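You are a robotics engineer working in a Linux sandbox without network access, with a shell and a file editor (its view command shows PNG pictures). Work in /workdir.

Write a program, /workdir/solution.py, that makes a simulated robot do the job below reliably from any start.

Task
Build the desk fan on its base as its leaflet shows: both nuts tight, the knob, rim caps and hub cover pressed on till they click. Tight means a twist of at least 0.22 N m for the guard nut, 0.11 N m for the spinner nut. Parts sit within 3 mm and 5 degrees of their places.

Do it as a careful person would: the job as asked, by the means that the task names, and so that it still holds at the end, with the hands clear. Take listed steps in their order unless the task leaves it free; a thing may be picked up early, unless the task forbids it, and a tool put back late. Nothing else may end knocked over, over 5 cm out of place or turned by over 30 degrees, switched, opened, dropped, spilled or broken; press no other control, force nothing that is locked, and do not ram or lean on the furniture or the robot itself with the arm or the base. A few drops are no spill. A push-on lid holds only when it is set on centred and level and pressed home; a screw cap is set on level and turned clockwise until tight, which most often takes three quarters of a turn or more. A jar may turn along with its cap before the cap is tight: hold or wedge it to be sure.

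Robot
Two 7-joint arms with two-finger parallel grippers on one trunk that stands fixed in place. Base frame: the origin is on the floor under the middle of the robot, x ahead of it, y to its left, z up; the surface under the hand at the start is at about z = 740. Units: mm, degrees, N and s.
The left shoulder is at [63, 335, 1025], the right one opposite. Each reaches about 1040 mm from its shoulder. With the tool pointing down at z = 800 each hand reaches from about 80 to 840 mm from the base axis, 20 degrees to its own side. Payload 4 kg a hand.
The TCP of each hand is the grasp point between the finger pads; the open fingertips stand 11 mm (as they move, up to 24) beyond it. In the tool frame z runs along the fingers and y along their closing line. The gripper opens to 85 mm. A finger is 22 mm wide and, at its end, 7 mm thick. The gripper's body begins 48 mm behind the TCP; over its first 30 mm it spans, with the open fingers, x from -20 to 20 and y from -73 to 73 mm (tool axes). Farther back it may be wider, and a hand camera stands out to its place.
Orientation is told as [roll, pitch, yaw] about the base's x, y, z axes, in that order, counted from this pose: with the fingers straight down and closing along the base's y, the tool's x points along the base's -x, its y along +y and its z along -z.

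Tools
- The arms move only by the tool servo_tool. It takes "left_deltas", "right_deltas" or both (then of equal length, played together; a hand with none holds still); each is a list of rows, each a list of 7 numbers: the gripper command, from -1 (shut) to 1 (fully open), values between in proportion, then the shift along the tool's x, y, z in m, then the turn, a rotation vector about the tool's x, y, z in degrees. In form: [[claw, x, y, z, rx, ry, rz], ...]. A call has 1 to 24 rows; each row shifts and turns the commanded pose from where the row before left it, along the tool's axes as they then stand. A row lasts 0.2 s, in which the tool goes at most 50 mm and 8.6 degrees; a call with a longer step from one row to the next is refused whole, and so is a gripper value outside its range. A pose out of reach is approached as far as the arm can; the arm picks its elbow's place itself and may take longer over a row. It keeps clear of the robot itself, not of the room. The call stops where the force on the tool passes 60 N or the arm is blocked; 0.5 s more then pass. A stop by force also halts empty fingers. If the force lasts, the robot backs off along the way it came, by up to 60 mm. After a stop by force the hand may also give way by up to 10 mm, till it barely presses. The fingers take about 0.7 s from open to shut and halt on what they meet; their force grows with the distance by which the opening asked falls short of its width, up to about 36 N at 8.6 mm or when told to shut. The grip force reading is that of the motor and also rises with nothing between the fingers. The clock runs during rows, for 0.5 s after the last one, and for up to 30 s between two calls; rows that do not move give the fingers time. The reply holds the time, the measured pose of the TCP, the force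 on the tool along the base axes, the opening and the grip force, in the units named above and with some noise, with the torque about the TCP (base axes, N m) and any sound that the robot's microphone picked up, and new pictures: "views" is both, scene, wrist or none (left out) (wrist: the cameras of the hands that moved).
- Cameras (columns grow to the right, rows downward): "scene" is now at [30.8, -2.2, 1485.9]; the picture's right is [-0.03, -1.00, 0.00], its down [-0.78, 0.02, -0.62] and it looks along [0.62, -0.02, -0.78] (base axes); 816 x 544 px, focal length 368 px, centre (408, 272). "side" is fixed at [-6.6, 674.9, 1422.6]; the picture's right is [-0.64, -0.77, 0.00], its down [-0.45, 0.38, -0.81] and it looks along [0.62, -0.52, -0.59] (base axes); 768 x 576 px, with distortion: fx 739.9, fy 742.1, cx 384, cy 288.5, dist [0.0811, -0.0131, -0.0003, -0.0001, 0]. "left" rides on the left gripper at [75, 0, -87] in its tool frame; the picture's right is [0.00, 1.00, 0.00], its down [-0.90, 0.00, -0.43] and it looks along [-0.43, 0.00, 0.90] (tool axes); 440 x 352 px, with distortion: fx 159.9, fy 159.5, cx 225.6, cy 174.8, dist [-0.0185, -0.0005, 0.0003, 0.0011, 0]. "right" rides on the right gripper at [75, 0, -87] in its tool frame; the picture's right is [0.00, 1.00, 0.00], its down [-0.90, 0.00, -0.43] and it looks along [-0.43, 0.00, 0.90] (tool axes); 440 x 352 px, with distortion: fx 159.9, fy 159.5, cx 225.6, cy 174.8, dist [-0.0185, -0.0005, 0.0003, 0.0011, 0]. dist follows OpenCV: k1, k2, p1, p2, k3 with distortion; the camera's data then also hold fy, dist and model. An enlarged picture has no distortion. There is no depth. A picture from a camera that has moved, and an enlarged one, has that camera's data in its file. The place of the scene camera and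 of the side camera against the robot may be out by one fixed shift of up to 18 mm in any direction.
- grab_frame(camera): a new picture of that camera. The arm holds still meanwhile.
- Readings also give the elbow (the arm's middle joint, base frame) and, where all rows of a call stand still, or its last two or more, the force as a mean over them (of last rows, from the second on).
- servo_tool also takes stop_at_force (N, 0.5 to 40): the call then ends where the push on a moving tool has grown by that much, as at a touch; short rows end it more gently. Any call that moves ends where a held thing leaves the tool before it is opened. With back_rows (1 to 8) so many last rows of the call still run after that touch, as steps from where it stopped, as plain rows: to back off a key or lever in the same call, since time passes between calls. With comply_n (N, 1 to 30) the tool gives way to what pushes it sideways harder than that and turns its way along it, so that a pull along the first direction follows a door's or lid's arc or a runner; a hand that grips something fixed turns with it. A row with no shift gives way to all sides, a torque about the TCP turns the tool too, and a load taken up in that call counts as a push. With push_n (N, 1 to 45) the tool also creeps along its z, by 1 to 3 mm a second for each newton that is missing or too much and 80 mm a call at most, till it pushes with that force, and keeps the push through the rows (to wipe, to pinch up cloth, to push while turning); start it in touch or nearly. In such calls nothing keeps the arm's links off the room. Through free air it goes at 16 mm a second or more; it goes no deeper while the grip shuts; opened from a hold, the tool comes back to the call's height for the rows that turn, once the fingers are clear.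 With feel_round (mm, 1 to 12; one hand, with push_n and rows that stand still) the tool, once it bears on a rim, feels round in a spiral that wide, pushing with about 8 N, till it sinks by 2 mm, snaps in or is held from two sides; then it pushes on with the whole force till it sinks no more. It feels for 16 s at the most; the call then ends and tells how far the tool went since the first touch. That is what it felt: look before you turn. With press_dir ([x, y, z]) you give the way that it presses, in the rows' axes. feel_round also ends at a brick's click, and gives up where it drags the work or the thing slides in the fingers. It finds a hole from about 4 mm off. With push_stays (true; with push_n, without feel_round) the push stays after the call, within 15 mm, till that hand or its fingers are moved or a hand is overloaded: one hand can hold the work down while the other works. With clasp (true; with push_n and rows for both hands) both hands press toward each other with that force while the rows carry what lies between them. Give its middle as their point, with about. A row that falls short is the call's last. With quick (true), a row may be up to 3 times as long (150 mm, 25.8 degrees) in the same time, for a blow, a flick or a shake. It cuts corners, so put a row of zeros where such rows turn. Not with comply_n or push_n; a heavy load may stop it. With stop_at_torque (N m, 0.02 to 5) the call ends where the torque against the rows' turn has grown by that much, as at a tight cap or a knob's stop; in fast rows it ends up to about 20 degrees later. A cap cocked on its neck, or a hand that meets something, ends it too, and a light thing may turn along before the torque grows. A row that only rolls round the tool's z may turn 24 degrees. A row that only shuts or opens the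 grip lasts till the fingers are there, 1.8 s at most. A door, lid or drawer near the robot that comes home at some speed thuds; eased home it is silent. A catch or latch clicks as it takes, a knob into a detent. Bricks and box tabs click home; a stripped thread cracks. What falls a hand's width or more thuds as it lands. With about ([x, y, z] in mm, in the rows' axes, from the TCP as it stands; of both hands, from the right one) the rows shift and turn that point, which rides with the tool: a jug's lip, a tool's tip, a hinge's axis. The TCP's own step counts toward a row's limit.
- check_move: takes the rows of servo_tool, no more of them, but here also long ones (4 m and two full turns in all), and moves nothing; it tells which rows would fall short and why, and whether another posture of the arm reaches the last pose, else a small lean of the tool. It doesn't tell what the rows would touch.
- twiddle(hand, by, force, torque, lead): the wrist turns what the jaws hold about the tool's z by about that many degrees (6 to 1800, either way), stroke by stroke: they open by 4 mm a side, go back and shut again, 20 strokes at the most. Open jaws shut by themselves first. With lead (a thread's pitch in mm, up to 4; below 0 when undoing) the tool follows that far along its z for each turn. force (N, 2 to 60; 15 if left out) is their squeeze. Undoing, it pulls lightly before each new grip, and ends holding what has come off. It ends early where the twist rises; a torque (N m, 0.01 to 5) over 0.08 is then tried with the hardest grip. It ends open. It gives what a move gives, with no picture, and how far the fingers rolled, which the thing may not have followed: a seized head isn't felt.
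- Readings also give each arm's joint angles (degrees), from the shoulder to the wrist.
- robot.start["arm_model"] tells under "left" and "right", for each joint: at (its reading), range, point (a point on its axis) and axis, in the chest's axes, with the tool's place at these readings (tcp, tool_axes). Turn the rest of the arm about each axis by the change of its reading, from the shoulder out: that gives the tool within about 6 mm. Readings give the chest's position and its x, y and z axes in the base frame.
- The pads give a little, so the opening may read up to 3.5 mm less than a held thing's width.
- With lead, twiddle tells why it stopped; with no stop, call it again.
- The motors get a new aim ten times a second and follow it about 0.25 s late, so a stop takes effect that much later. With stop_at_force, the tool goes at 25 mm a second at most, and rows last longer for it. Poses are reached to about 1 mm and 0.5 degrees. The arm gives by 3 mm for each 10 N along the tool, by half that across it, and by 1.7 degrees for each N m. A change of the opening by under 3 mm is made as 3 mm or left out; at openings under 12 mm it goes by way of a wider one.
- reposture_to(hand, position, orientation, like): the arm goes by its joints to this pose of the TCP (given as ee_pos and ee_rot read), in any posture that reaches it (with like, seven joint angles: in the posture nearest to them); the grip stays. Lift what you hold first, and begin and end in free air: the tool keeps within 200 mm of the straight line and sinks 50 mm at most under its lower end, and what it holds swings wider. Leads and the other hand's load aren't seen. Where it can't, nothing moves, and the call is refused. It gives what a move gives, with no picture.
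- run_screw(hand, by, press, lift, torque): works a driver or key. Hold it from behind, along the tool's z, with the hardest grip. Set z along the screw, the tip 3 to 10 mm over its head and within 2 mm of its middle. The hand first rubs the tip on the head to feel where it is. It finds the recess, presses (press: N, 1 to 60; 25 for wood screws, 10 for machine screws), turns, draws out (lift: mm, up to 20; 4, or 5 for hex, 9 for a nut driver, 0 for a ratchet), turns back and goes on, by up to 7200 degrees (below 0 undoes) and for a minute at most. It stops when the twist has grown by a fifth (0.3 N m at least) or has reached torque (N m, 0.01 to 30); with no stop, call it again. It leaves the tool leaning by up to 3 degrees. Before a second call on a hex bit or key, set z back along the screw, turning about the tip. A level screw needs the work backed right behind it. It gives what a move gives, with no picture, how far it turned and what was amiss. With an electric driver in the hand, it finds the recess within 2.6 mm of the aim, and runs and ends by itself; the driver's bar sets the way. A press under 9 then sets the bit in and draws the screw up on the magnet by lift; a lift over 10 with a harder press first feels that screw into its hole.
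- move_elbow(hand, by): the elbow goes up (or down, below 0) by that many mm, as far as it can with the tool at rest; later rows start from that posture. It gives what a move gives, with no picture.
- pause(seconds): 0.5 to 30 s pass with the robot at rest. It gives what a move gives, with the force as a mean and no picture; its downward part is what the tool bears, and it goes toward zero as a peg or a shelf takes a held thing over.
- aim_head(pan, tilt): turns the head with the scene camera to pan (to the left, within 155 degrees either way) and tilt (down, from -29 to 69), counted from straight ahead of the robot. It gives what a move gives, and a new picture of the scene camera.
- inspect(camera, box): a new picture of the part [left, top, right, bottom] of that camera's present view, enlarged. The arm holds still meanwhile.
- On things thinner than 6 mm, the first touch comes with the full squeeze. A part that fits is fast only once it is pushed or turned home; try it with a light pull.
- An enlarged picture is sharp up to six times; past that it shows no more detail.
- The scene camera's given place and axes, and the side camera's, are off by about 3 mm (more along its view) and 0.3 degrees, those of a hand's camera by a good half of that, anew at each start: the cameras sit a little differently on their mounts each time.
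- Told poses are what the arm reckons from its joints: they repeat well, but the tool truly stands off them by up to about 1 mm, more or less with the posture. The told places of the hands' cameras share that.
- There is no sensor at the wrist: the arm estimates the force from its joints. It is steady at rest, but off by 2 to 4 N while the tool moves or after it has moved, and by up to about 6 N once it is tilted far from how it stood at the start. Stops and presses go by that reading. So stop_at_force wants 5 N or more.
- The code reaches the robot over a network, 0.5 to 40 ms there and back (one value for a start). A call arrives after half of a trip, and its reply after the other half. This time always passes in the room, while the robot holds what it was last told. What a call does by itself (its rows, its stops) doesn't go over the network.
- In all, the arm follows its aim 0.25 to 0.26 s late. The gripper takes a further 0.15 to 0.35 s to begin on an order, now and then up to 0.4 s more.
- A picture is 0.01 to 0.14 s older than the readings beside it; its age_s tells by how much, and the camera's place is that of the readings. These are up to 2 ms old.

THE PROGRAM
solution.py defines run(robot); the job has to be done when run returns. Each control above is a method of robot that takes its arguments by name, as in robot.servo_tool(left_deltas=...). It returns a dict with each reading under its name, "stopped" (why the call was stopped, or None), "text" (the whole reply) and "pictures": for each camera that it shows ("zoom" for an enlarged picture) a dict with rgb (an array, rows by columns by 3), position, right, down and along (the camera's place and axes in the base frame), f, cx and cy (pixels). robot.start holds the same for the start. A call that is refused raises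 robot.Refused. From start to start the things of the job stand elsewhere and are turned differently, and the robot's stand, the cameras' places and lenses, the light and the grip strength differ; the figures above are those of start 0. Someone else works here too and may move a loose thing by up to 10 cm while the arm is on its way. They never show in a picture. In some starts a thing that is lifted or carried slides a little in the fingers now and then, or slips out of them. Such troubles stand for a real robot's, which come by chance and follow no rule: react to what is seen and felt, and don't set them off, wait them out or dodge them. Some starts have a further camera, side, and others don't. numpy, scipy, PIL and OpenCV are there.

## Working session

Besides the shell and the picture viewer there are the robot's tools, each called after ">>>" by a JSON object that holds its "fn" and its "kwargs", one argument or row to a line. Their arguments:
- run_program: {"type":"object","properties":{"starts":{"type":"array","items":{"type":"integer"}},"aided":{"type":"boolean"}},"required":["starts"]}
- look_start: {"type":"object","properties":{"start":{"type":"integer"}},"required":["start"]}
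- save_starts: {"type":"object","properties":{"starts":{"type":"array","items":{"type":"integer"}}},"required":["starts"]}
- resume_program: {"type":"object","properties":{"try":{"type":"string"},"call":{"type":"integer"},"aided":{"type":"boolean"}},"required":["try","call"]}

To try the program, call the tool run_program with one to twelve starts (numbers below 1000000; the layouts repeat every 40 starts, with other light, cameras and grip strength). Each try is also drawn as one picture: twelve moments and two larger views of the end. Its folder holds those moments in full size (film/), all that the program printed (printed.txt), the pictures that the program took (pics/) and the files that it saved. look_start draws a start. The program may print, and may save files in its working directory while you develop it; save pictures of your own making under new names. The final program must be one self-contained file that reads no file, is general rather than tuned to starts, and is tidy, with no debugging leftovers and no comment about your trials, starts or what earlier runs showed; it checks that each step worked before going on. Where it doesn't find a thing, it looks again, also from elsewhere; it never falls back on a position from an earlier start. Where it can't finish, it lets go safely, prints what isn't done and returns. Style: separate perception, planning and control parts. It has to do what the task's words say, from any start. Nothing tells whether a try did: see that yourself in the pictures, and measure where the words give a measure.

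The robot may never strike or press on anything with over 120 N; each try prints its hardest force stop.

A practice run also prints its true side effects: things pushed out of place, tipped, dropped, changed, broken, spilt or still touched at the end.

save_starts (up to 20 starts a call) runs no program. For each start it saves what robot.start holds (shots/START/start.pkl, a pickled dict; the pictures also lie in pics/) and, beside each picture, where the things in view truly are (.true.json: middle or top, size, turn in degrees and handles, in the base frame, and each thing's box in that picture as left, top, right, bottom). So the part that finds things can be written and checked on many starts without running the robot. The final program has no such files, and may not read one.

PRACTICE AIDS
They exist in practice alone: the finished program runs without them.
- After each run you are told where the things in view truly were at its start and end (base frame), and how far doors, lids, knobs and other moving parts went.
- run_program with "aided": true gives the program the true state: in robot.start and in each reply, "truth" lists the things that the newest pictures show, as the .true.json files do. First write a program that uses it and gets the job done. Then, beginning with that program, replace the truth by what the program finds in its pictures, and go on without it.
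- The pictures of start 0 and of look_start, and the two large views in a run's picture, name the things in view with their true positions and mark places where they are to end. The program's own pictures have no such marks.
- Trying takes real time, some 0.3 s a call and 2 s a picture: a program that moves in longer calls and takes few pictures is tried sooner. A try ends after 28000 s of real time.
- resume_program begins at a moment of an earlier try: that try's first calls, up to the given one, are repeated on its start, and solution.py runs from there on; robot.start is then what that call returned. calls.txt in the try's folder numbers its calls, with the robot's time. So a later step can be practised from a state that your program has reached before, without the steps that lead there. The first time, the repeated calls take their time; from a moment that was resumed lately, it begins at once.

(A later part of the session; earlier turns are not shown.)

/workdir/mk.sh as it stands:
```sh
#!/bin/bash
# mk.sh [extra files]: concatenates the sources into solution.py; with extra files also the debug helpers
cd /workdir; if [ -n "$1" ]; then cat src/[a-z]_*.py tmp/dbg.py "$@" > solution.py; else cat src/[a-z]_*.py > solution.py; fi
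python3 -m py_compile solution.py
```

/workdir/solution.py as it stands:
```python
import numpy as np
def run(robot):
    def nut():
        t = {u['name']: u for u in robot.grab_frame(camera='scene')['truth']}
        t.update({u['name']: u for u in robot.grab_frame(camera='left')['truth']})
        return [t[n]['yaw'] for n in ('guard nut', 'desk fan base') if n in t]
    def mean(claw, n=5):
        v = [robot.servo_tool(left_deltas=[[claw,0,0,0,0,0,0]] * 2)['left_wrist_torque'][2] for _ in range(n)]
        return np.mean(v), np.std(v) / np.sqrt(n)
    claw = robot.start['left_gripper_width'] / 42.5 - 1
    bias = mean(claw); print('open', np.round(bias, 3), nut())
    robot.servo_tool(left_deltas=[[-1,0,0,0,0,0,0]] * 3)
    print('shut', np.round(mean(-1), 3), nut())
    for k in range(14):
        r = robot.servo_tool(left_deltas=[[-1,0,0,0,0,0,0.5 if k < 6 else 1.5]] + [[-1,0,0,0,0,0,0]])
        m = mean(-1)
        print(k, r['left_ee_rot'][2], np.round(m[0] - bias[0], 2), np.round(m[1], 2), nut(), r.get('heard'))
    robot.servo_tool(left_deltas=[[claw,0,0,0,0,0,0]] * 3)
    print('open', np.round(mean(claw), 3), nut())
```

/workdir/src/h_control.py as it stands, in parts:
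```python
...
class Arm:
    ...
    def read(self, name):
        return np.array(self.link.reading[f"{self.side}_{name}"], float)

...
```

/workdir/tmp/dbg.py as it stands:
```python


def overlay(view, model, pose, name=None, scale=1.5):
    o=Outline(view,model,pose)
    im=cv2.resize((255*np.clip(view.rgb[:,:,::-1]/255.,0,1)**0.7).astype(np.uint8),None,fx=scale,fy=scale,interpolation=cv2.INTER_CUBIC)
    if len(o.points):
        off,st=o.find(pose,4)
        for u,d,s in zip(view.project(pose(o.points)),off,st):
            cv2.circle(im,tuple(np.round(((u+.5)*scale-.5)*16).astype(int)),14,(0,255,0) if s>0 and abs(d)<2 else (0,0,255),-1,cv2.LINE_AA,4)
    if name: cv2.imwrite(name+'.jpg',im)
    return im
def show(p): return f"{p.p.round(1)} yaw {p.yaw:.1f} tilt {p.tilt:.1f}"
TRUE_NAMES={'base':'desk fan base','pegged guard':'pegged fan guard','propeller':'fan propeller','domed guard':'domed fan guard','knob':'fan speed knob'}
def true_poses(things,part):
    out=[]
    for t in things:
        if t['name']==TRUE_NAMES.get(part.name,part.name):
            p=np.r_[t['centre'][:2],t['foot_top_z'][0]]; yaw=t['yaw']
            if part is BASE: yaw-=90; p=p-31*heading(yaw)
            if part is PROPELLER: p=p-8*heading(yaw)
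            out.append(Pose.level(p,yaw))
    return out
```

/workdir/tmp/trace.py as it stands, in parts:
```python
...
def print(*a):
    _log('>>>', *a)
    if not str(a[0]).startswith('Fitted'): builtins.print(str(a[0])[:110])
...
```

```bash
cd /workdir && ./mk.sh && grep -n "^.\{101,\}" solution.py; python3 - <<'EOF'
import ast,re,collections
src=open('/workdir/solution.py').read(); t=ast.parse(src)
defs=[]
for n in ast.walk(t):
    if isinstance(n,(ast.FunctionDef,ast.ClassDef)): defs.append(n.name)
for n in t.body:
    if isinstance(n,ast.Assign):
        for x in ast.walk(n):
            if isinstance(x,ast.Name) and isinstance(x.ctx,ast.Store): defs.append(x.id)
attrs={n.attr for n in ast.walk(t) if isinstance(n,ast.Attribute) and isinstance(n.ctx,ast.Store)}
loads=collections.Counter([n.id for n in ast.walk(t) if isinstance(n,ast.Name) and isinstance(n.ctx,ast.Load)]+[n.attr for n in ast.walk(t) if isinstance(n,ast.Attribute) and isinstance(n.ctx,ast.Load)])
print('unused',[d for d in set(defs)|attrs if not loads[d] and not d.startswith('__')])
for f in ast.walk(t):
    if isinstance(f,ast.FunctionDef):
        st={n.id for n in ast.walk(f) if isinstance(n,ast.Name) and isinstance(n.ctx,ast.Store)}|{a.arg for a in f.args.args}
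        ld={n.id for n in ast.walk(f) if isinstance(n,ast.Name) and isinstance(n.ctx,ast.Load)}
        u=st-ld-{'_','self'}
        if u: print(f.name,u)
EOF
grep -n -i "truth\|open(\|pickle\|trace\|debug\|start [0-9]\|run [0-9]\|TODO\|trial" solution.py; wc solution.py
```

```text
unused ['run']
outline {'eye'}
outline {'eye'}
 2155 11536 97492 solution.py
```

>>> {"fn": "run_program", "kwargs": {
  "starts": [200,203,206,209,212,214,217,219,223,226,228,232]
}}

```text
start 200: the program ran to its end; ended at 828 s after 409 calls; force stops 0; side effects: none; picture: runs/050_start200/film.png
truly, at the start (base frame, mm): desk fan base middle [599.0, 59.0, 818.0], turned -82.0 degrees; pegged fan guard middle [623.0, 307.0, 770.0], turned -82.0 degrees; fan propeller middle [545.0, -171.0, 757.0], turned -91.0 degrees; domed fan guard middle [640.0, -323.0, 767.0], turned -91.0 degrees; guard nut middle [657.0, 453.0, 750.0], turned -82.0 degrees; spinner nut middle [587.0, 443.0, 751.0], turned -82.0 degrees; rim cap middle [480.0, 371.0, 751.0], turned -82.0 degrees; rim cap middle [487.0, 322.0, 751.0], turned -82.0 degrees; rim cap middle [495.0, 273.0, 751.0], turned -82.0 degrees; rim cap middle [502.0, 223.0, 751.0], turned -82.0 degrees; hub cover middle [711.0, -127.0, 752.0], turned -105.0 degrees; fan speed knob middle [474.0, 429.0, 752.0], turned 113.0 degrees; fan nuts tray middle [587.0, 342.0, 745.0], turned -82.0 degrees; fan blade tray middle [599.0, -250.0, 745.0], turned -91.0 degrees
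truly, at the end (base frame, mm): desk fan base middle [477.0, 14.0, 818.0], turned -81.0 degrees; pegged fan guard middle [508.0, 18.0, 866.0], turned -81.0 degrees; fan propeller middle [511.0, 11.0, 874.0], turned -67.0 degrees; domed fan guard middle [508.0, 19.0, 899.0], turned -81.0 degrees; guard nut middle [508.0, 18.0, 851.0], turned -135.0 degrees; spinner nut middle [508.0, 18.0, 895.0], turned -127.0 degrees; rim cap middle [435.0, 71.0, 890.0], turned -126.0 degrees; rim cap middle [560.0, 91.0, 890.0], turned -16.0 degrees; rim cap middle [581.0, -34.0, 890.0], turned -101.0 degrees; rim cap middle [456.0, -55.0, 890.0], turned 164.0 degrees; hub cover middle [508.0, 19.0, 919.0], turned 134.0 degrees; fan speed knob middle [404.0, 2.0, 776.0], turned 70.0 degrees; stock card middle [90.0, -567.0, 851.0], turned -176.0 degrees; fan nuts tray middle [587.0, 342.0, 745.0], turned -82.0 degrees
Fitted the knob.
Fitted the pegged guard.
Fitted the guard nut.
Fitted the propeller.
Fitted the spinner nut.
Fitted the domed guard.
Fitted the rim cap.
Fitted the rim cap.
Fitted the rim cap.
Fitted the rim cap.
Fitted the hub cover.

start 203: the program ran to its end; ended at 854 s after 403 calls; force stops 0; side effects: none; picture: runs/050_start203/film.png
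truly, at the start (base frame, mm): desk fan base middle [720.0, -22.0, 818.0], turned 101.0 degrees; pegged fan guard middle [741.0, 185.0, 770.0], turned -90.0 degrees; fan propeller middle [640.0, -247.0, 757.0], turned -89.0 degrees; domed fan guard middle [739.0, -395.0, 767.0], turned -89.0 degrees; guard nut middle [796.0, 325.0, 750.0], turned -90.0 degrees; spinner nut middle [726.0, 325.0, 751.0], turned -90.0 degrees; rim cap middle [609.0, 270.0, 751.0], turned -90.0 degrees; rim cap middle [609.0, 220.0, 751.0], turned -90.0 degrees; rim cap middle [609.0, 170.0, 751.0], turned -90.0 degrees; rim cap middle [609.0, 120.0, 751.0], turned -90.0 degrees; hub cover middle [583.0, -416.0, 752.0], turned 76.0 degrees; fan speed knob middle [637.0, 416.0, 748.0], turned -131.0 degrees; fan nuts tray middle [711.0, 225.0, 745.0], turned -90.0 degrees
truly, at the end (base frame, mm): desk fan base middle [527.0, -33.0, 818.0], turned 101.0 degrees; pegged fan guard middle [497.0, -39.0, 866.0], turned -79.0 degrees; fan propeller middle [501.0, -46.0, 874.0], turned -59.0 degrees; domed fan guard middle [497.0, -38.0, 899.0], turned -79.0 degrees; guard nut middle [497.0, -39.0, 851.0], turned -127.0 degrees; spinner nut middle [497.0, -39.0, 895.0], turned -128.0 degrees; rim cap middle [571.0, -89.0, 890.0], turned -120.0 degrees; rim cap middle [446.0, -114.0, 890.0], turned 147.0 degrees; rim cap middle [422.0, 11.0, 890.0], turned -113.0 degrees; rim cap middle [547.0, 36.0, 890.0], turned -20.0 degrees; hub cover middle [497.0, -38.0, 919.0], turned 123.0 degrees; fan speed knob middle [600.0, -19.0, 776.0], turned -177.0 degrees; stock card middle [190.0, -667.0, 851.0], turned -176.0 degrees
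Fitted the knob.
Fitted the pegged guard.
Fitted the guard nut.
Fitted the propeller.
Fitted the spinner nut.
Fitted the domed guard.
Fitted the rim cap.
Fitted the rim cap.
Fitted the rim cap.
Fitted the rim cap.
Fitted the hub cover.

start 206: the program ran to its end; ended at 820 s after 399 calls; force stops 0; side effects: none; picture: runs/050_start206/film.png
truly, at the start (base frame, mm): desk fan base middle [691.0, 31.0, 818.0], turned 82.0 degrees; pegged fan guard middle [691.0, 235.0, 770.0], turned -90.0 degrees; fan propeller middle [612.0, -182.0, 757.0], turned -90.0 degrees; domed fan guard middle [709.0, -332.0, 767.0], turned -90.0 degrees; guard nut middle [746.0, 375.0, 750.0], turned -90.0 degrees; spinner nut middle [676.0, 375.0, 751.0], turned -90.0 degrees; rim cap middle [559.0, 320.0, 751.0], turned -90.0 degrees; rim cap middle [559.0, 270.0, 751.0], turned -90.0 degrees; rim cap middle [559.0, 220.0, 751.0], turned -90.0 degrees; rim cap middle [559.0, 170.0, 751.0], turned -90.0 degrees; hub cover middle [576.0, -366.0, 752.0], turned -118.0 degrees; fan speed knob middle [572.0, 466.0, 748.0], turned -60.0 degrees; fan nuts tray middle [661.0, 275.0, 745.0], turned -90.0 degrees; fan blade tray middle [666.0, -260.0, 745.0], turned -90.0 degrees
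truly, at the end (base frame, mm): desk fan base middle [513.0, -5.0, 818.0], turned 82.0 degrees; pegged fan guard middle [482.0, -1.0, 866.0], turned -98.0 degrees; fan propeller middle [485.0, -8.0, 874.0], turned -71.0 degrees; domed fan guard middle [482.0, -1.0, 899.0], turned -8.0 degrees; guard nut middle [482.0, 0.0, 851.0], turned -142.0 degrees; spinner nut middle [482.0, 0.0, 895.0], turned -144.0 degrees; rim cap middle [536.0, -72.0, 890.0], turned -146.0 degrees; rim cap middle [410.0, -55.0, 890.0], turned -43.0 degrees; rim cap middle [427.0, 71.0, 890.0], turned -136.0 degrees; rim cap middle [553.0, 54.0, 890.0], turned -42.0 degrees; hub cover middle [482.0, -1.0, 919.0], turned -78.0 degrees; fan speed knob middle [586.0, -15.0, 776.0], turned -164.0 degrees; stock card middle [140.0, -617.0, 851.0], turned -176.0 degrees
Fitted the knob.
Fitted the pegged guard.
Fitted the guard nut.
Fitted the propeller.
Fitted the spinner nut.
Fitted the domed guard.
Fitted the rim cap.
Fitted the rim cap.
Fitted the rim cap.
Fitted the rim cap.
Fitted the hub cover.

start 209: the program ran to its end; ended at 855 s after 425 calls; force stops 0; side effects: none; picture: runs/050_start209/film.png
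truly, at the start (base frame, mm): desk fan base middle [741.0, -37.0, 818.0], turned -92.0 degrees; pegged fan guard middle [732.0, 187.0, 770.0], turned -91.0 degrees; fan propeller middle [647.0, -220.0, 757.0], turned -94.0 degrees; domed fan guard middle [735.0, -375.0, 767.0], turned -94.0 degrees; guard nut middle [789.0, 326.0, 750.0], turned -91.0 degrees; spinner nut middle [719.0, 327.0, 751.0], turned -91.0 degrees; rim cap middle [601.0, 274.0, 751.0], turned -91.0 degrees; rim cap middle [600.0, 224.0, 751.0], turned -91.0 degrees; rim cap middle [600.0, 174.0, 751.0], turned -91.0 degrees; rim cap middle [599.0, 124.0, 751.0], turned -91.0 degrees; hub cover middle [601.0, -343.0, 752.0], turned -120.0 degrees; fan speed knob middle [557.0, 446.0, 748.0], turned 80.0 degrees; fan nuts tray middle [703.0, 228.0, 745.0], turned -91.0 degrees
truly, at the end (base frame, mm): desk fan base middle [469.0, -35.0, 818.0], turned -91.0 degrees; pegged fan guard middle [501.0, -36.0, 866.0], turned -91.0 degrees; fan propeller middle [501.0, -43.0, 874.0], turned -81.0 degrees; domed fan guard middle [501.0, -36.0, 899.0], turned -91.0 degrees; guard nut middle [500.0, -35.0, 851.0], turned -142.0 degrees; spinner nut middle [500.0, -35.0, 895.0], turned -128.0 degrees; rim cap middle [439.0, 29.0, 890.0], turned -128.0 degrees; rim cap middle [566.0, 26.0, 890.0], turned -43.0 degrees; rim cap middle [563.0, -101.0, 890.0], turned -124.0 degrees; rim cap middle [435.0, -98.0, 890.0], turned 142.0 degrees; hub cover middle [501.0, -36.0, 919.0], turned -94.0 degrees; fan speed knob middle [395.0, -33.0, 776.0], turned 28.0 degrees; stock card middle [190.0, -667.0, 851.0], turned -176.0 degrees
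Fitted the knob.
Trouble: the left arm was stopped: stopped in row 6 (left hand): the held thing left the tool; the commanded pose is now the measured one.
Fitted the pegged guard.
Fitted the guard nut.
Fitted the propeller.
Fitted the spinner nut.
Fitted the domed guard.
Fitted the rim cap.
Fitted the rim cap.
Fitted the rim cap.
Fitted the rim cap.
Fitted the hub cover.

start 212: the program ran to its end; ended at 849 s after 414 calls; force stops 0; side effects: none; picture: runs/050_start212/film.png
truly, at the start (base frame, mm): desk fan base middle [574.0, 90.0, 818.0], turned -91.0 degrees; pegged fan guard middle [641.0, 285.0, 770.0], turned -90.0 degrees; fan propeller middle [554.0, -122.0, 757.0], turned -94.0 degrees; domed fan guard middle [643.0, -278.0, 767.0], turned -94.0 degrees; guard nut middle [696.0, 425.0, 750.0], turned -90.0 degrees; spinner nut middle [626.0, 425.0, 751.0], turned -90.0 degrees; rim cap middle [509.0, 370.0, 751.0], turned -90.0 degrees; rim cap middle [509.0, 320.0, 751.0], turned -90.0 degrees; rim cap middle [509.0, 270.0, 751.0], turned -90.0 degrees; rim cap middle [509.0, 220.0, 751.0], turned -90.0 degrees; hub cover middle [515.0, -322.0, 752.0], turned -82.0 degrees; fan speed knob middle [458.0, 494.0, 748.0], turned -136.0 degrees; fan blade tray middle [604.0, -203.0, 745.0], turned -94.0 degrees; fan nuts tray middle [611.0, 325.0, 745.0], turned -90.0 degrees; desk fan leaflet middle [875.0, -270.0, 873.0], turned -91.0 degrees
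truly, at the end (base frame, mm): desk fan base middle [405.0, 44.0, 818.0], turned -91.0 degrees; pegged fan guard middle [437.0, 43.0, 866.0], turned -91.0 degrees; fan propeller middle [439.0, 37.0, 874.0], turned -71.0 degrees; domed fan guard middle [436.0, 44.0, 899.0], turned -91.0 degrees; guard nut middle [436.0, 43.0, 851.0], turned -132.0 degrees; spinner nut middle [436.0, 43.0, 895.0], turned -135.0 degrees; rim cap middle [374.0, 108.0, 890.0], turned -153.0 degrees; rim cap middle [502.0, 106.0, 890.0], turned -52.0 degrees; rim cap middle [499.0, -22.0, 890.0], turned -126.0 degrees; rim cap middle [372.0, -19.0, 890.0], turned 139.0 degrees; hub cover middle [436.0, 44.0, 919.0], turned -44.0 degrees; fan speed knob middle [331.0, 46.0, 776.0], turned -129.0 degrees; stock card middle [90.0, -567.0, 851.0], turned -176.0 degrees; fan nuts tray middle [611.0, 325.0, 745.0], turned -90.0 degrees
Fitted the knob.
Fitted the pegged guard.
Fitted the guard nut.
Fitted the propeller.
Fitted the spinner nut.
Fitted the domed guard.
Fitted the rim cap.
Fitted the rim cap.
Fitted the rim cap.
Fitted the rim cap.
Fitted the hub cover.

start 214: the program ran to its end; ended at 1010 s after 487 calls; force stops 0; side effects: none; picture: runs/050_start214/film.png
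truly, at the start (base frame, mm): desk fan base middle [630.0, 20.0, 818.0], turned -77.0 degrees; pegged fan guard middle [641.0, 235.0, 770.0], turned -90.0 degrees; fan propeller middle [536.0, -199.0, 757.0], turned -83.0 degrees; domed fan guard middle [652.0, -335.0, 767.0], turned -83.0 degrees; guard nut middle [696.0, 375.0, 750.0], turned -90.0 degrees; spinner nut middle [626.0, 375.0, 751.0], turned -90.0 degrees; rim cap middle [509.0, 320.0, 751.0], turned -90.0 degrees; rim cap middle [509.0, 270.0, 751.0], turned -90.0 degrees; rim cap middle [509.0, 220.0, 751.0], turned -90.0 degrees; rim cap middle [509.0, 170.0, 751.0], turned -90.0 degrees; hub cover middle [464.0, -314.0, 753.0], turned 7.0 degrees; fan speed knob middle [526.0, 475.0, 748.0], turned -107.0 degrees; fan nuts tray middle [611.0, 275.0, 745.0], turned -90.0 degrees; fan blade tray middle [601.0, -269.0, 745.0], turned -83.0 degrees
truly, at the end (base frame, mm): desk fan base middle [421.0, -19.0, 818.0], turned -78.0 degrees; pegged fan guard middle [451.0, -12.0, 866.0], turned -77.0 degrees; fan propeller middle [455.0, -19.0, 874.0], turned -59.0 degrees; domed fan guard middle [450.0, -12.0, 899.0], turned -77.0 degrees; guard nut middle [451.0, -12.0, 851.0], turned -132.0 degrees; spinner nut middle [451.0, -12.0, 895.0], turned -132.0 degrees; rim cap middle [375.0, 36.0, 890.0], turned -125.0 degrees; rim cap middle [499.0, 64.0, 890.0], turned -23.0 degrees; rim cap middle [527.0, -61.0, 890.0], turned -110.0 degrees; rim cap middle [402.0, -88.0, 890.0], turned 169.0 degrees; hub cover middle [450.0, -12.0, 919.0], turned 104.0 degrees; fan speed knob middle [348.0, -35.0, 776.0], turned -155.0 degrees; stock card middle [90.0, -617.0, 851.0], turned -176.0 degrees
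Fitted the knob.
Trouble: the pegged guard is not where it was.
Fitted the pegged guard.
Fitted the guard nut.
Fitted the propeller.
Fitted the spinner nut.
Fitted the domed guard.
Fitted the rim cap.
Fitted the rim cap.
Fitted the rim cap.
Fitted the rim cap.
Trouble: the right arm was stopped: stopped in row 4 (right hand): the held thing left the tool; the commanded pose is now the measured one.
Trouble: the hub cover has left the fingers.
Fitted the hub cover.

start 217: the program ran to its end; ended at 799 s after 398 calls; force stops 0; side effects: none; picture: runs/050_start217/film.png
truly, at the start (base frame, mm): desk fan base middle [573.0, -75.0, 818.0], turned -96.0 degrees; pegged fan guard middle [641.0, 135.0, 770.0], turned -90.0 degrees; fan propeller middle [552.0, -323.0, 757.0], turned -92.0 degrees; domed fan guard middle [645.0, -476.0, 767.0], turned -92.0 degrees; guard nut middle [696.0, 275.0, 750.0], turned -90.0 degrees; spinner nut middle [626.0, 275.0, 751.0], turned -90.0 degrees; rim cap middle [509.0, 220.0, 751.0], turned -90.0 degrees; rim cap middle [509.0, 170.0, 751.0], turned -90.0 degrees; rim cap middle [509.0, 120.0, 751.0], turned -90.0 degrees; rim cap middle [509.0, 70.0, 751.0], turned -90.0 degrees; hub cover middle [524.0, -510.0, 752.0], turned 180.0 degrees; fan speed knob middle [557.0, 408.0, 748.0], turned 21.0 degrees; fan nuts tray middle [611.0, 175.0, 745.0], turned -90.0 degrees; fan blade tray middle [604.0, -402.0, 745.0], turned -92.0 degrees; teal t-shirt middle [864.0, 43.0, 788.0], its own corners (two of the hem, then the upper outer ends) [[770.0, 34.0, 749.0], [874.0, 62.0, 746.0], [783.0, -86.0, 756.0], [795.0, 102.0, 745.0]], the middle of its top edge [974.0, 10.0, 749.0], 12% lying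 open; desk fan leaflet middle [876.0, -388.0, 873.0], turned -90.0 degrees
truly, at the end (base frame, mm): desk fan base middle [404.0, -105.0, 818.0], turned -96.0 degrees; pegged fan guard middle [435.0, -108.0, 866.0], turned -96.0 degrees; fan propeller middle [439.0, -115.0, 874.0], turned -66.0 degrees; domed fan guard middle [436.0, -108.0, 899.0], turned -6.0 degrees; guard nut middle [435.0, -108.0, 851.0], turned -147.0 degrees; spinner nut middle [435.0, -108.0, 895.0], turned -130.0 degrees; rim cap middle [378.0, -39.0, 890.0], turned -133.0 degrees; rim cap middle [505.0, -51.0, 890.0], turned -28.0 degrees; rim cap middle [493.0, -178.0, 890.0], turned -109.0 degrees; rim cap middle [366.0, -165.0, 890.0], turned 138.0 degrees; hub cover middle [436.0, -108.0, 919.0], turned -136.0 degrees; fan speed knob middle [331.0, -98.0, 776.0], turned -36.0 degrees; fan blade tray middle [604.0, -402.0, 745.0], turned -92.0 degrees
Fitted the knob.
Fitted the pegged guard.
Fitted the guard nut.
Fitted the propeller.
Fitted the spinner nut.
Fitted the domed guard.
Fitted the rim cap.
Fitted the rim cap.
Fitted the rim cap.
Fitted the rim cap.
Fitted the hub cover.

start 219: the program ran to its end; ended at 858 s after 430 calls; force stops 0; side effects: none; picture: runs/050_start219/film.png
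truly, at the start (base frame, mm): desk fan base middle [554.0, 15.0, 818.0], turned 91.0 degrees; pegged fan guard middle [607.0, 217.0, 770.0], turned -88.0 degrees; fan propeller middle [536.0, -207.0, 757.0], turned -85.0 degrees; domed fan guard middle [646.0, -347.0, 767.0], turned -85.0 degrees; guard nut middle [657.0, 359.0, 750.0], turned -88.0 degrees; spinner nut middle [587.0, 357.0, 751.0], turned -88.0 degrees; rim cap middle [472.0, 297.0, 751.0], turned -88.0 degrees; rim cap middle [473.0, 247.0, 751.0], turned -88.0 degrees; rim cap middle [475.0, 197.0, 751.0], turned -88.0 degrees; rim cap middle [477.0, 147.0, 751.0], turned -88.0 degrees; hub cover middle [495.0, -328.0, 752.0], turned 59.0 degrees; fan speed knob middle [507.0, 461.0, 748.0], turned 118.0 degrees; fan nuts tray middle [575.0, 256.0, 745.0], turned -88.0 degrees; fan blade tray middle [597.0, -279.0, 745.0], turned -85.0 degrees; teal t-shirt middle [864.0, 143.0, 788.0], its own corners (two of the hem, then the upper outer ends) [[770.0, 134.0, 749.0], [874.0, 162.0, 746.0], [783.0, 14.0, 756.0], [795.0, 202.0, 745.0]], the middle of its top edge [974.0, 110.0, 749.0], 12% lying open
truly, at the end (base frame, mm): desk fan base middle [451.0, -55.0, 818.0], turned 95.0 degrees; pegged fan guard middle [420.0, -58.0, 866.0], turned -85.0 degrees; fan propeller middle [423.0, -65.0, 874.0], turned -71.0 degrees; domed fan guard middle [420.0, -58.0, 899.0], turned -85.0 degrees; guard nut middle [420.0, -58.0, 851.0], turned -130.0 degrees; spinner nut middle [420.0, -58.0, 895.0], turned -128.0 degrees; rim cap middle [489.0, -116.0, 890.0], turned -119.0 degrees; rim cap middle [362.0, -127.0, 890.0], turned 155.0 degrees; rim cap middle [352.0, 0.0, 890.0], turned -83.0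 degrees; rim cap middle [478.0, 11.0, 890.0], turned -10.0 degrees; hub cover middle [420.0, -58.0, 919.0], turned 99.0 degrees; fan speed knob middle [525.0, -49.0, 776.0], turned 58.0 degrees; stock card middle [90.0, -617.0, 851.0], turned -176.0 degrees; fan blade tray middle [597.0, -279.0, 745.0], turned -85.0 degrees; fan nuts tray middle [575.0, 256.0, 745.0], turned -88.0 degrees
Fitted the knob.
Fitted the pegged guard.
Fitted the guard nut.
Fitted the propeller.
Fitted the spinner nut.
Fitted the domed guard.
Fitted the rim cap.
Trouble: the fingers did not get the rim cap.
Fitted the rim cap.
Fitted the rim cap.
Fitted the rim cap.
Fitted the hub cover.

start 223: the program ran to its end; ended at 821 s after 396 calls; force stops 0; side effects: none; picture: runs/050_start223/film.png
truly, at the start (base frame, mm): desk fan base middle [611.0, -31.0, 818.0], turned 81.0 degrees; pegged fan guard middle [614.0, 193.0, 770.0], turned -89.0 degrees; fan propeller middle [570.0, -234.0, 757.0], turned 75.0 degrees; domed fan guard middle [644.0, -411.0, 767.0], turned -91.0 degrees; guard nut middle [666.0, 335.0, 750.0], turned -89.0 degrees; spinner nut middle [596.0, 333.0, 751.0], turned -89.0 degrees; rim cap middle [480.0, 276.0, 751.0], turned -89.0 degrees; rim cap middle [482.0, 226.0, 751.0], turned -89.0 degrees; rim cap middle [483.0, 176.0, 751.0], turned -89.0 degrees; rim cap middle [484.0, 126.0, 751.0], turned -89.0 degrees; hub cover middle [518.0, -404.0, 752.0], turned 102.0 degrees; fan speed knob middle [463.0, 434.0, 748.0], turned -61.0 degrees; fan nuts tray middle [583.0, 233.0, 745.0], turned -89.0 degrees; fan blade tray middle [603.0, -338.0, 745.0], turned -91.0 degrees
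truly, at the end (base frame, mm): desk fan base middle [499.0, -71.0, 818.0], turned 82.0 degrees; pegged fan guard middle [468.0, -67.0, 866.0], turned -98.0 degrees; fan propeller middle [466.0, -60.0, 874.0], turned 105.0 degrees; domed fan guard middle [468.0, -67.0, 899.0], turned -8.0 degrees; guard nut middle [468.0, -67.0, 851.0], turned -128.0 degrees; spinner nut middle [468.0, -67.0, 895.0], turned -128.0 degrees; rim cap middle [521.0, -139.0, 890.0], turned -138.0 degrees; rim cap middle [395.0, -121.0, 890.0], turned 136.0 degrees; rim cap middle [414.0, 5.0, 890.0], turned -125.0 degrees; rim cap middle [540.0, -13.0, 890.0], turned -24.0 degrees; hub cover middle [468.0, -67.0, 919.0], turned 145.0 degrees; fan speed knob middle [572.0, -82.0, 776.0], turned -116.0 degrees; fan blade tray middle [603.0, -338.0, 745.0], turned -91.0 degrees; stock card middle [90.0, -667.0, 851.0], turned -176.0 degrees
Fitted the knob.
Fitted the pegged guard.
Fitted the guard nut.
Fitted the propeller.
Fitted the spinner nut.
Fitted the domed guard.
Fitted the rim cap.
Fitted the rim cap.
Fitted the rim cap.
Fitted the rim cap.
Fitted the hub cover.

start 226: the program ran to its end; ended at 961 s after 472 calls; force stops 0; side effects: none; picture: runs/050_start226/film.png
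truly, at the start (base frame, mm): desk fan base middle [625.0, 24.0, 818.0], turned -94.0 degrees; pegged fan guard middle [682.0, 223.0, 770.0], turned -89.0 degrees; fan propeller middle [603.0, -187.0, 757.0], turned -92.0 degrees; domed fan guard middle [696.0, -339.0, 767.0], turned -92.0 degrees; guard nut middle [735.0, 364.0, 750.0], turned -89.0 degrees; spinner nut middle [665.0, 363.0, 751.0], turned -89.0 degrees; rim cap middle [549.0, 306.0, 751.0], turned -89.0 degrees; rim cap middle [550.0, 256.0, 751.0], turned -89.0 degrees; rim cap middle [551.0, 206.0, 751.0], turned -89.0 degrees; rim cap middle [552.0, 156.0, 751.0], turned -89.0 degrees; hub cover middle [561.0, -390.0, 752.0], turned -27.0 degrees; fan speed knob middle [552.0, 472.0, 748.0], turned 19.0 degrees; fan nuts tray middle [652.0, 263.0, 745.0], turned -89.0 degrees; fan blade tray middle [655.0, -266.0, 745.0], turned -92.0 degrees
truly, at the end (base frame, mm): desk fan base middle [440.0, -15.0, 818.0], turned -94.0 degrees; pegged fan guard middle [470.0, -17.0, 866.0], turned -94.0 degrees; fan propeller middle [474.0, -24.0, 874.0], turned -65.0 degrees; domed fan guard middle [470.0, -16.0, 899.0], turned -94.0 degrees; guard nut middle [470.0, -17.0, 851.0], turned -123.0 degrees; spinner nut middle [470.0, -17.0, 895.0], turned -124.0 degrees; rim cap middle [411.0, 52.0, 890.0], turned -130.0 degrees; rim cap middle [538.0, 42.0, 890.0], turned -39.0 degrees; rim cap middle [529.0, -85.0, 890.0], turned -126.0 degrees; rim cap middle [402.0, -75.0, 890.0], turned 153.0 degrees; hub cover middle [470.0, -16.0, 919.0], turned 20.0 degrees; fan speed knob middle [366.0, -9.0, 776.0], turned -44.0 degrees; stock card middle [140.0, -617.0, 851.0], turned -176.0 degrees
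Trouble: the left arm was stopped: stopped in row 3 (left hand): the held thing left the tool; the commanded pose is now the measured one.
Trouble: the knob is not seen in the fingers.
Fitted the knob.
Fitted the pegged guard.
Fitted the guard nut.
Fitted the propeller.
Fitted the spinner nut.
Trouble: the right arm was stopped: stopped in row 6 (right hand): the held thing left the tool; the commanded pose is now the measured one.
Fitted the domed guard.
Fitted the rim cap.
Fitted the rim cap.
Fitted the rim cap.
Fitted the rim cap.
Fitted the hub cover.

start 228: the program ran to its end; ended at 876 s after 439 calls; force stops 0; side effects: none; picture: runs/050_start228/film.png
truly, at the start (base frame, mm): desk fan base middle [575.0, 78.0, 818.0], turned -99.0 degrees; pegged fan guard middle [641.0, 285.0, 770.0], turned -90.0 degrees; fan propeller middle [555.0, -125.0, 757.0], turned -93.0 degrees; domed fan guard middle [646.0, -278.0, 767.0], turned -93.0 degrees; guard nut middle [696.0, 425.0, 750.0], turned -90.0 degrees; spinner nut middle [626.0, 425.0, 751.0], turned -90.0 degrees; rim cap middle [509.0, 370.0, 751.0], turned -90.0 degrees; rim cap middle [509.0, 320.0, 751.0], turned -90.0 degrees; rim cap middle [509.0, 270.0, 751.0], turned -90.0 degrees; rim cap middle [509.0, 220.0, 751.0], turned -90.0 degrees; hub cover middle [497.0, -344.0, 752.0], turned 30.0 degrees; fan speed knob middle [501.0, 532.0, 748.0], turned 94.0 degrees; fan nuts tray middle [611.0, 325.0, 745.0], turned -90.0 degrees; fan blade tray middle [607.0, -204.0, 745.0], turned -93.0 degrees
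truly, at the end (base frame, mm): desk fan base middle [396.0, 48.0, 818.0], turned -99.0 degrees; pegged fan guard middle [427.0, 43.0, 866.0], turned -99.0 degrees; fan propeller middle [430.0, 36.0, 874.0], turned -66.0 degrees; domed fan guard middle [427.0, 43.0, 899.0], turned -99.0 degrees; guard nut middle [427.0, 43.0, 851.0], turned -139.0 degrees; spinner nut middle [427.0, 43.0, 895.0], turned -141.0 degrees; rim cap middle [374.0, 116.0, 890.0], turned -156.0 degrees; rim cap middle [500.0, 96.0, 890.0], turned -64.0 degrees; rim cap middle [480.0, -30.0, 890.0], turned -139.0 degrees; rim cap middle [354.0, -10.0, 890.0], turned -41.0 degrees; hub cover middle [427.0, 43.0, 919.0], turned -4.0 degrees; fan speed knob middle [323.0, 60.0, 776.0], turned 35.0 degrees; stock card middle [90.0, -567.0, 851.0], turned -176.0 degrees; fan nuts tray middle [611.0, 325.0, 745.0], turned -90.0 degrees
Fitted the knob.
Fitted the pegged guard.
Fitted the guard nut.
Fitted the propeller.
Fitted the spinner nut.
Trouble: the right arm was stopped: stopped in row 6 (right hand): the held thing left the tool; the commanded pose is now the measured one.
Trouble: the domed guard is not where it was.
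Fitted the domed guard.
Fitted the rim cap.
Fitted the rim cap.
Fitted the rim cap.
Fitted the rim cap.
Fitted the hub cover.

start 232: the program ran to its end; ended at 801 s after 396 calls; force stops 0; side effects: none; picture: runs/050_start232/film.png
truly, at the start (base frame, mm): desk fan base middle [634.0, 66.0, 818.0], turned 95.0 degrees; pegged fan guard middle [611.0, 280.0, 770.0], turned -89.0 degrees; fan propeller middle [550.0, -170.0, 757.0], turned -92.0 degrees; domed fan guard middle [643.0, -322.0, 767.0], turned -92.0 degrees; guard nut middle [663.0, 421.0, 750.0], turned -89.0 degrees; spinner nut middle [593.0, 419.0, 751.0], turned -89.0 degrees; rim cap middle [477.0, 362.0, 751.0], turned -89.0 degrees; rim cap middle [478.0, 312.0, 751.0], turned -89.0 degrees; rim cap middle [480.0, 262.0, 751.0], turned -89.0 degrees; rim cap middle [481.0, 212.0, 751.0], turned -89.0 degrees; hub cover middle [493.0, -371.0, 752.0], turned 162.0 degrees; fan speed knob middle [499.0, 418.0, 752.0], turned 128.0 degrees; fan nuts tray middle [580.0, 319.0, 745.0], turned -89.0 degrees; fan blade tray middle [602.0, -249.0, 745.0], turned -92.0 degrees
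truly, at the end (base frame, mm): desk fan base middle [542.0, 26.0, 818.0], turned 95.0 degrees; pegged fan guard middle [511.0, 23.0, 866.0], turned -85.0 degrees; fan propeller middle [513.0, 16.0, 874.0], turned -76.0 degrees; domed fan guard middle [511.0, 24.0, 899.0], turned -85.0 degrees; guard nut middle [512.0, 23.0, 851.0], turned -132.0 degrees; spinner nut middle [512.0, 23.0, 895.0], turned -139.0 degrees; rim cap middle [581.0, -34.0, 890.0], turned -132.0 degrees; rim cap middle [454.0, -46.0, 890.0], turned 138.0 degrees; rim cap middle [442.0, 80.0, 890.0], turned -120.0 degrees; rim cap middle [569.0, 93.0, 890.0], turned -22.0 degrees; hub cover middle [511.0, 24.0, 919.0], turned -159.0 degrees; fan speed knob middle [616.0, 33.0, 776.0], turned 91.0 degrees; stock card middle [90.0, -567.0, 851.0], turned -176.0 degrees; fan nuts tray middle [580.0, 319.0, 745.0], turned -89.0 degrees
Fitted the knob.
Fitted the pegged guard.
Fitted the guard nut.
Fitted the propeller.
Fitted the spinner nut.
Fitted the domed guard.
Fitted the rim cap.
Fitted the rim cap.
Fitted the rim cap.
Fitted the rim cap.
Fitted the hub cover.
```

```bash
cd /workdir && cp solution.py bak/solution_050.py && cat src/[a-z]_*.py | cmp - solution.py && echo "same as src" && ls runs/050_start226 runs/050_start226/film && ls runs/050_start226/pics | wc -l && for s in 209 214 226 228; do echo $s; grep -n -i "left the tool\|thud" runs/050_start$s/calls.txt | cut -c1-200; done; head -5 runs/050_start226/calls.txt
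```

```text
same as src
runs/050_start226:
calls.txt
film
film.png
pics
printed.txt
solution.py

runs/050_start226/film:
00_0s.png
01_38s.png
02_61s.png
03_103s.png
04_148s.png
05_208s.png
06_265s.png
07_387s.png
08_553s.png
09_742s.png
10_823s.png
11_961s.png
234
209
214
226
228
1 5.5 s servo_tool
2 6.6 s servo_tool
3 12.0 s servo_tool
4 13.1 s servo_tool
5 14.2 s aim_head
```

View /workdir/runs/050_start226/film.png

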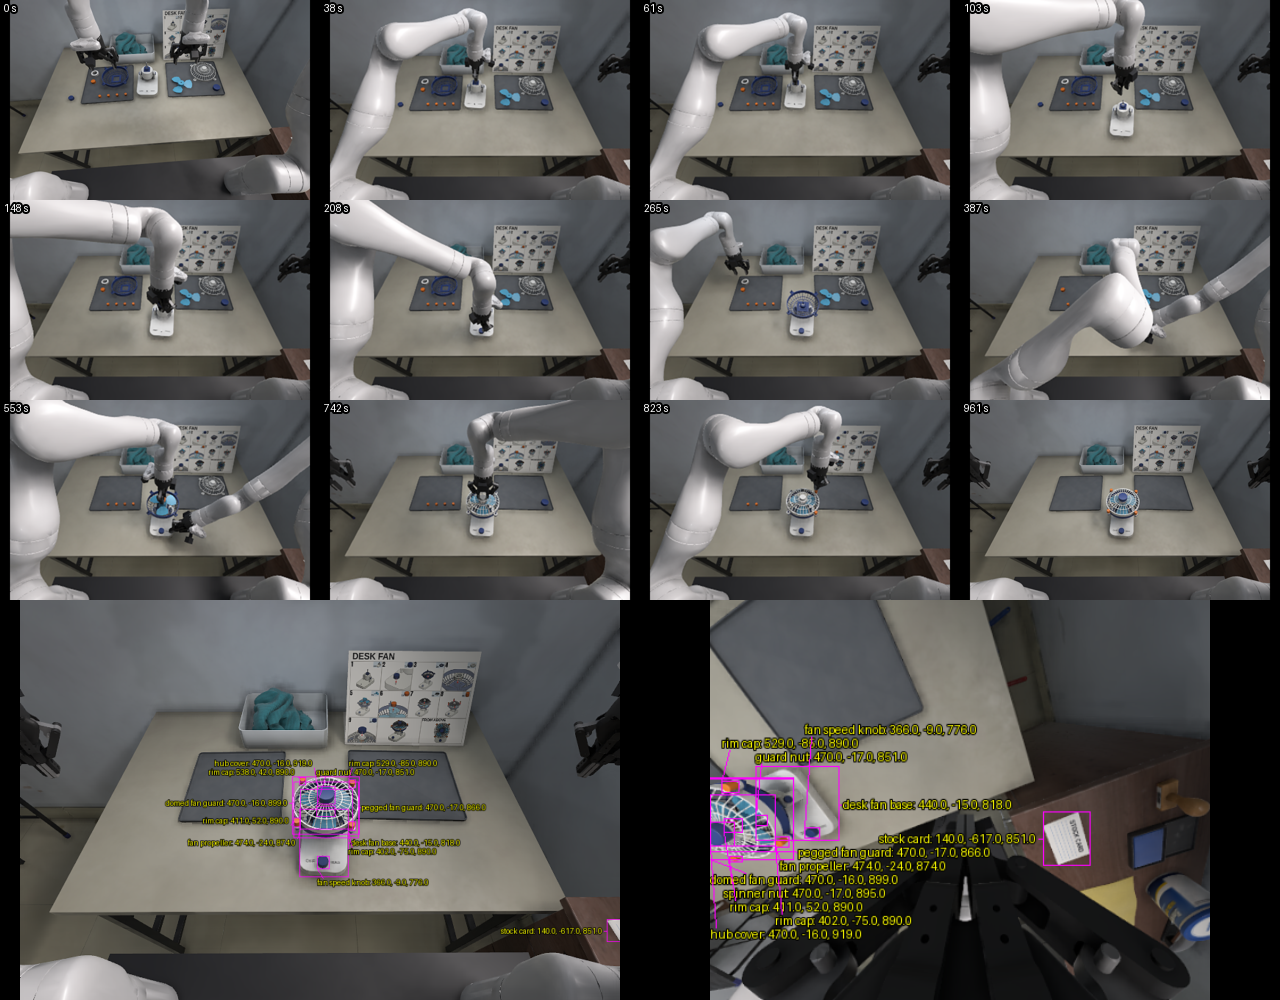

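```bash
cd /workdir && ./mk.sh tmp/trace.py && rm -rf runs/02[0-9]_* runs/03[0-2]_* 2>/dev/null; du -sh runs
```

```text
4.0G	runs
```

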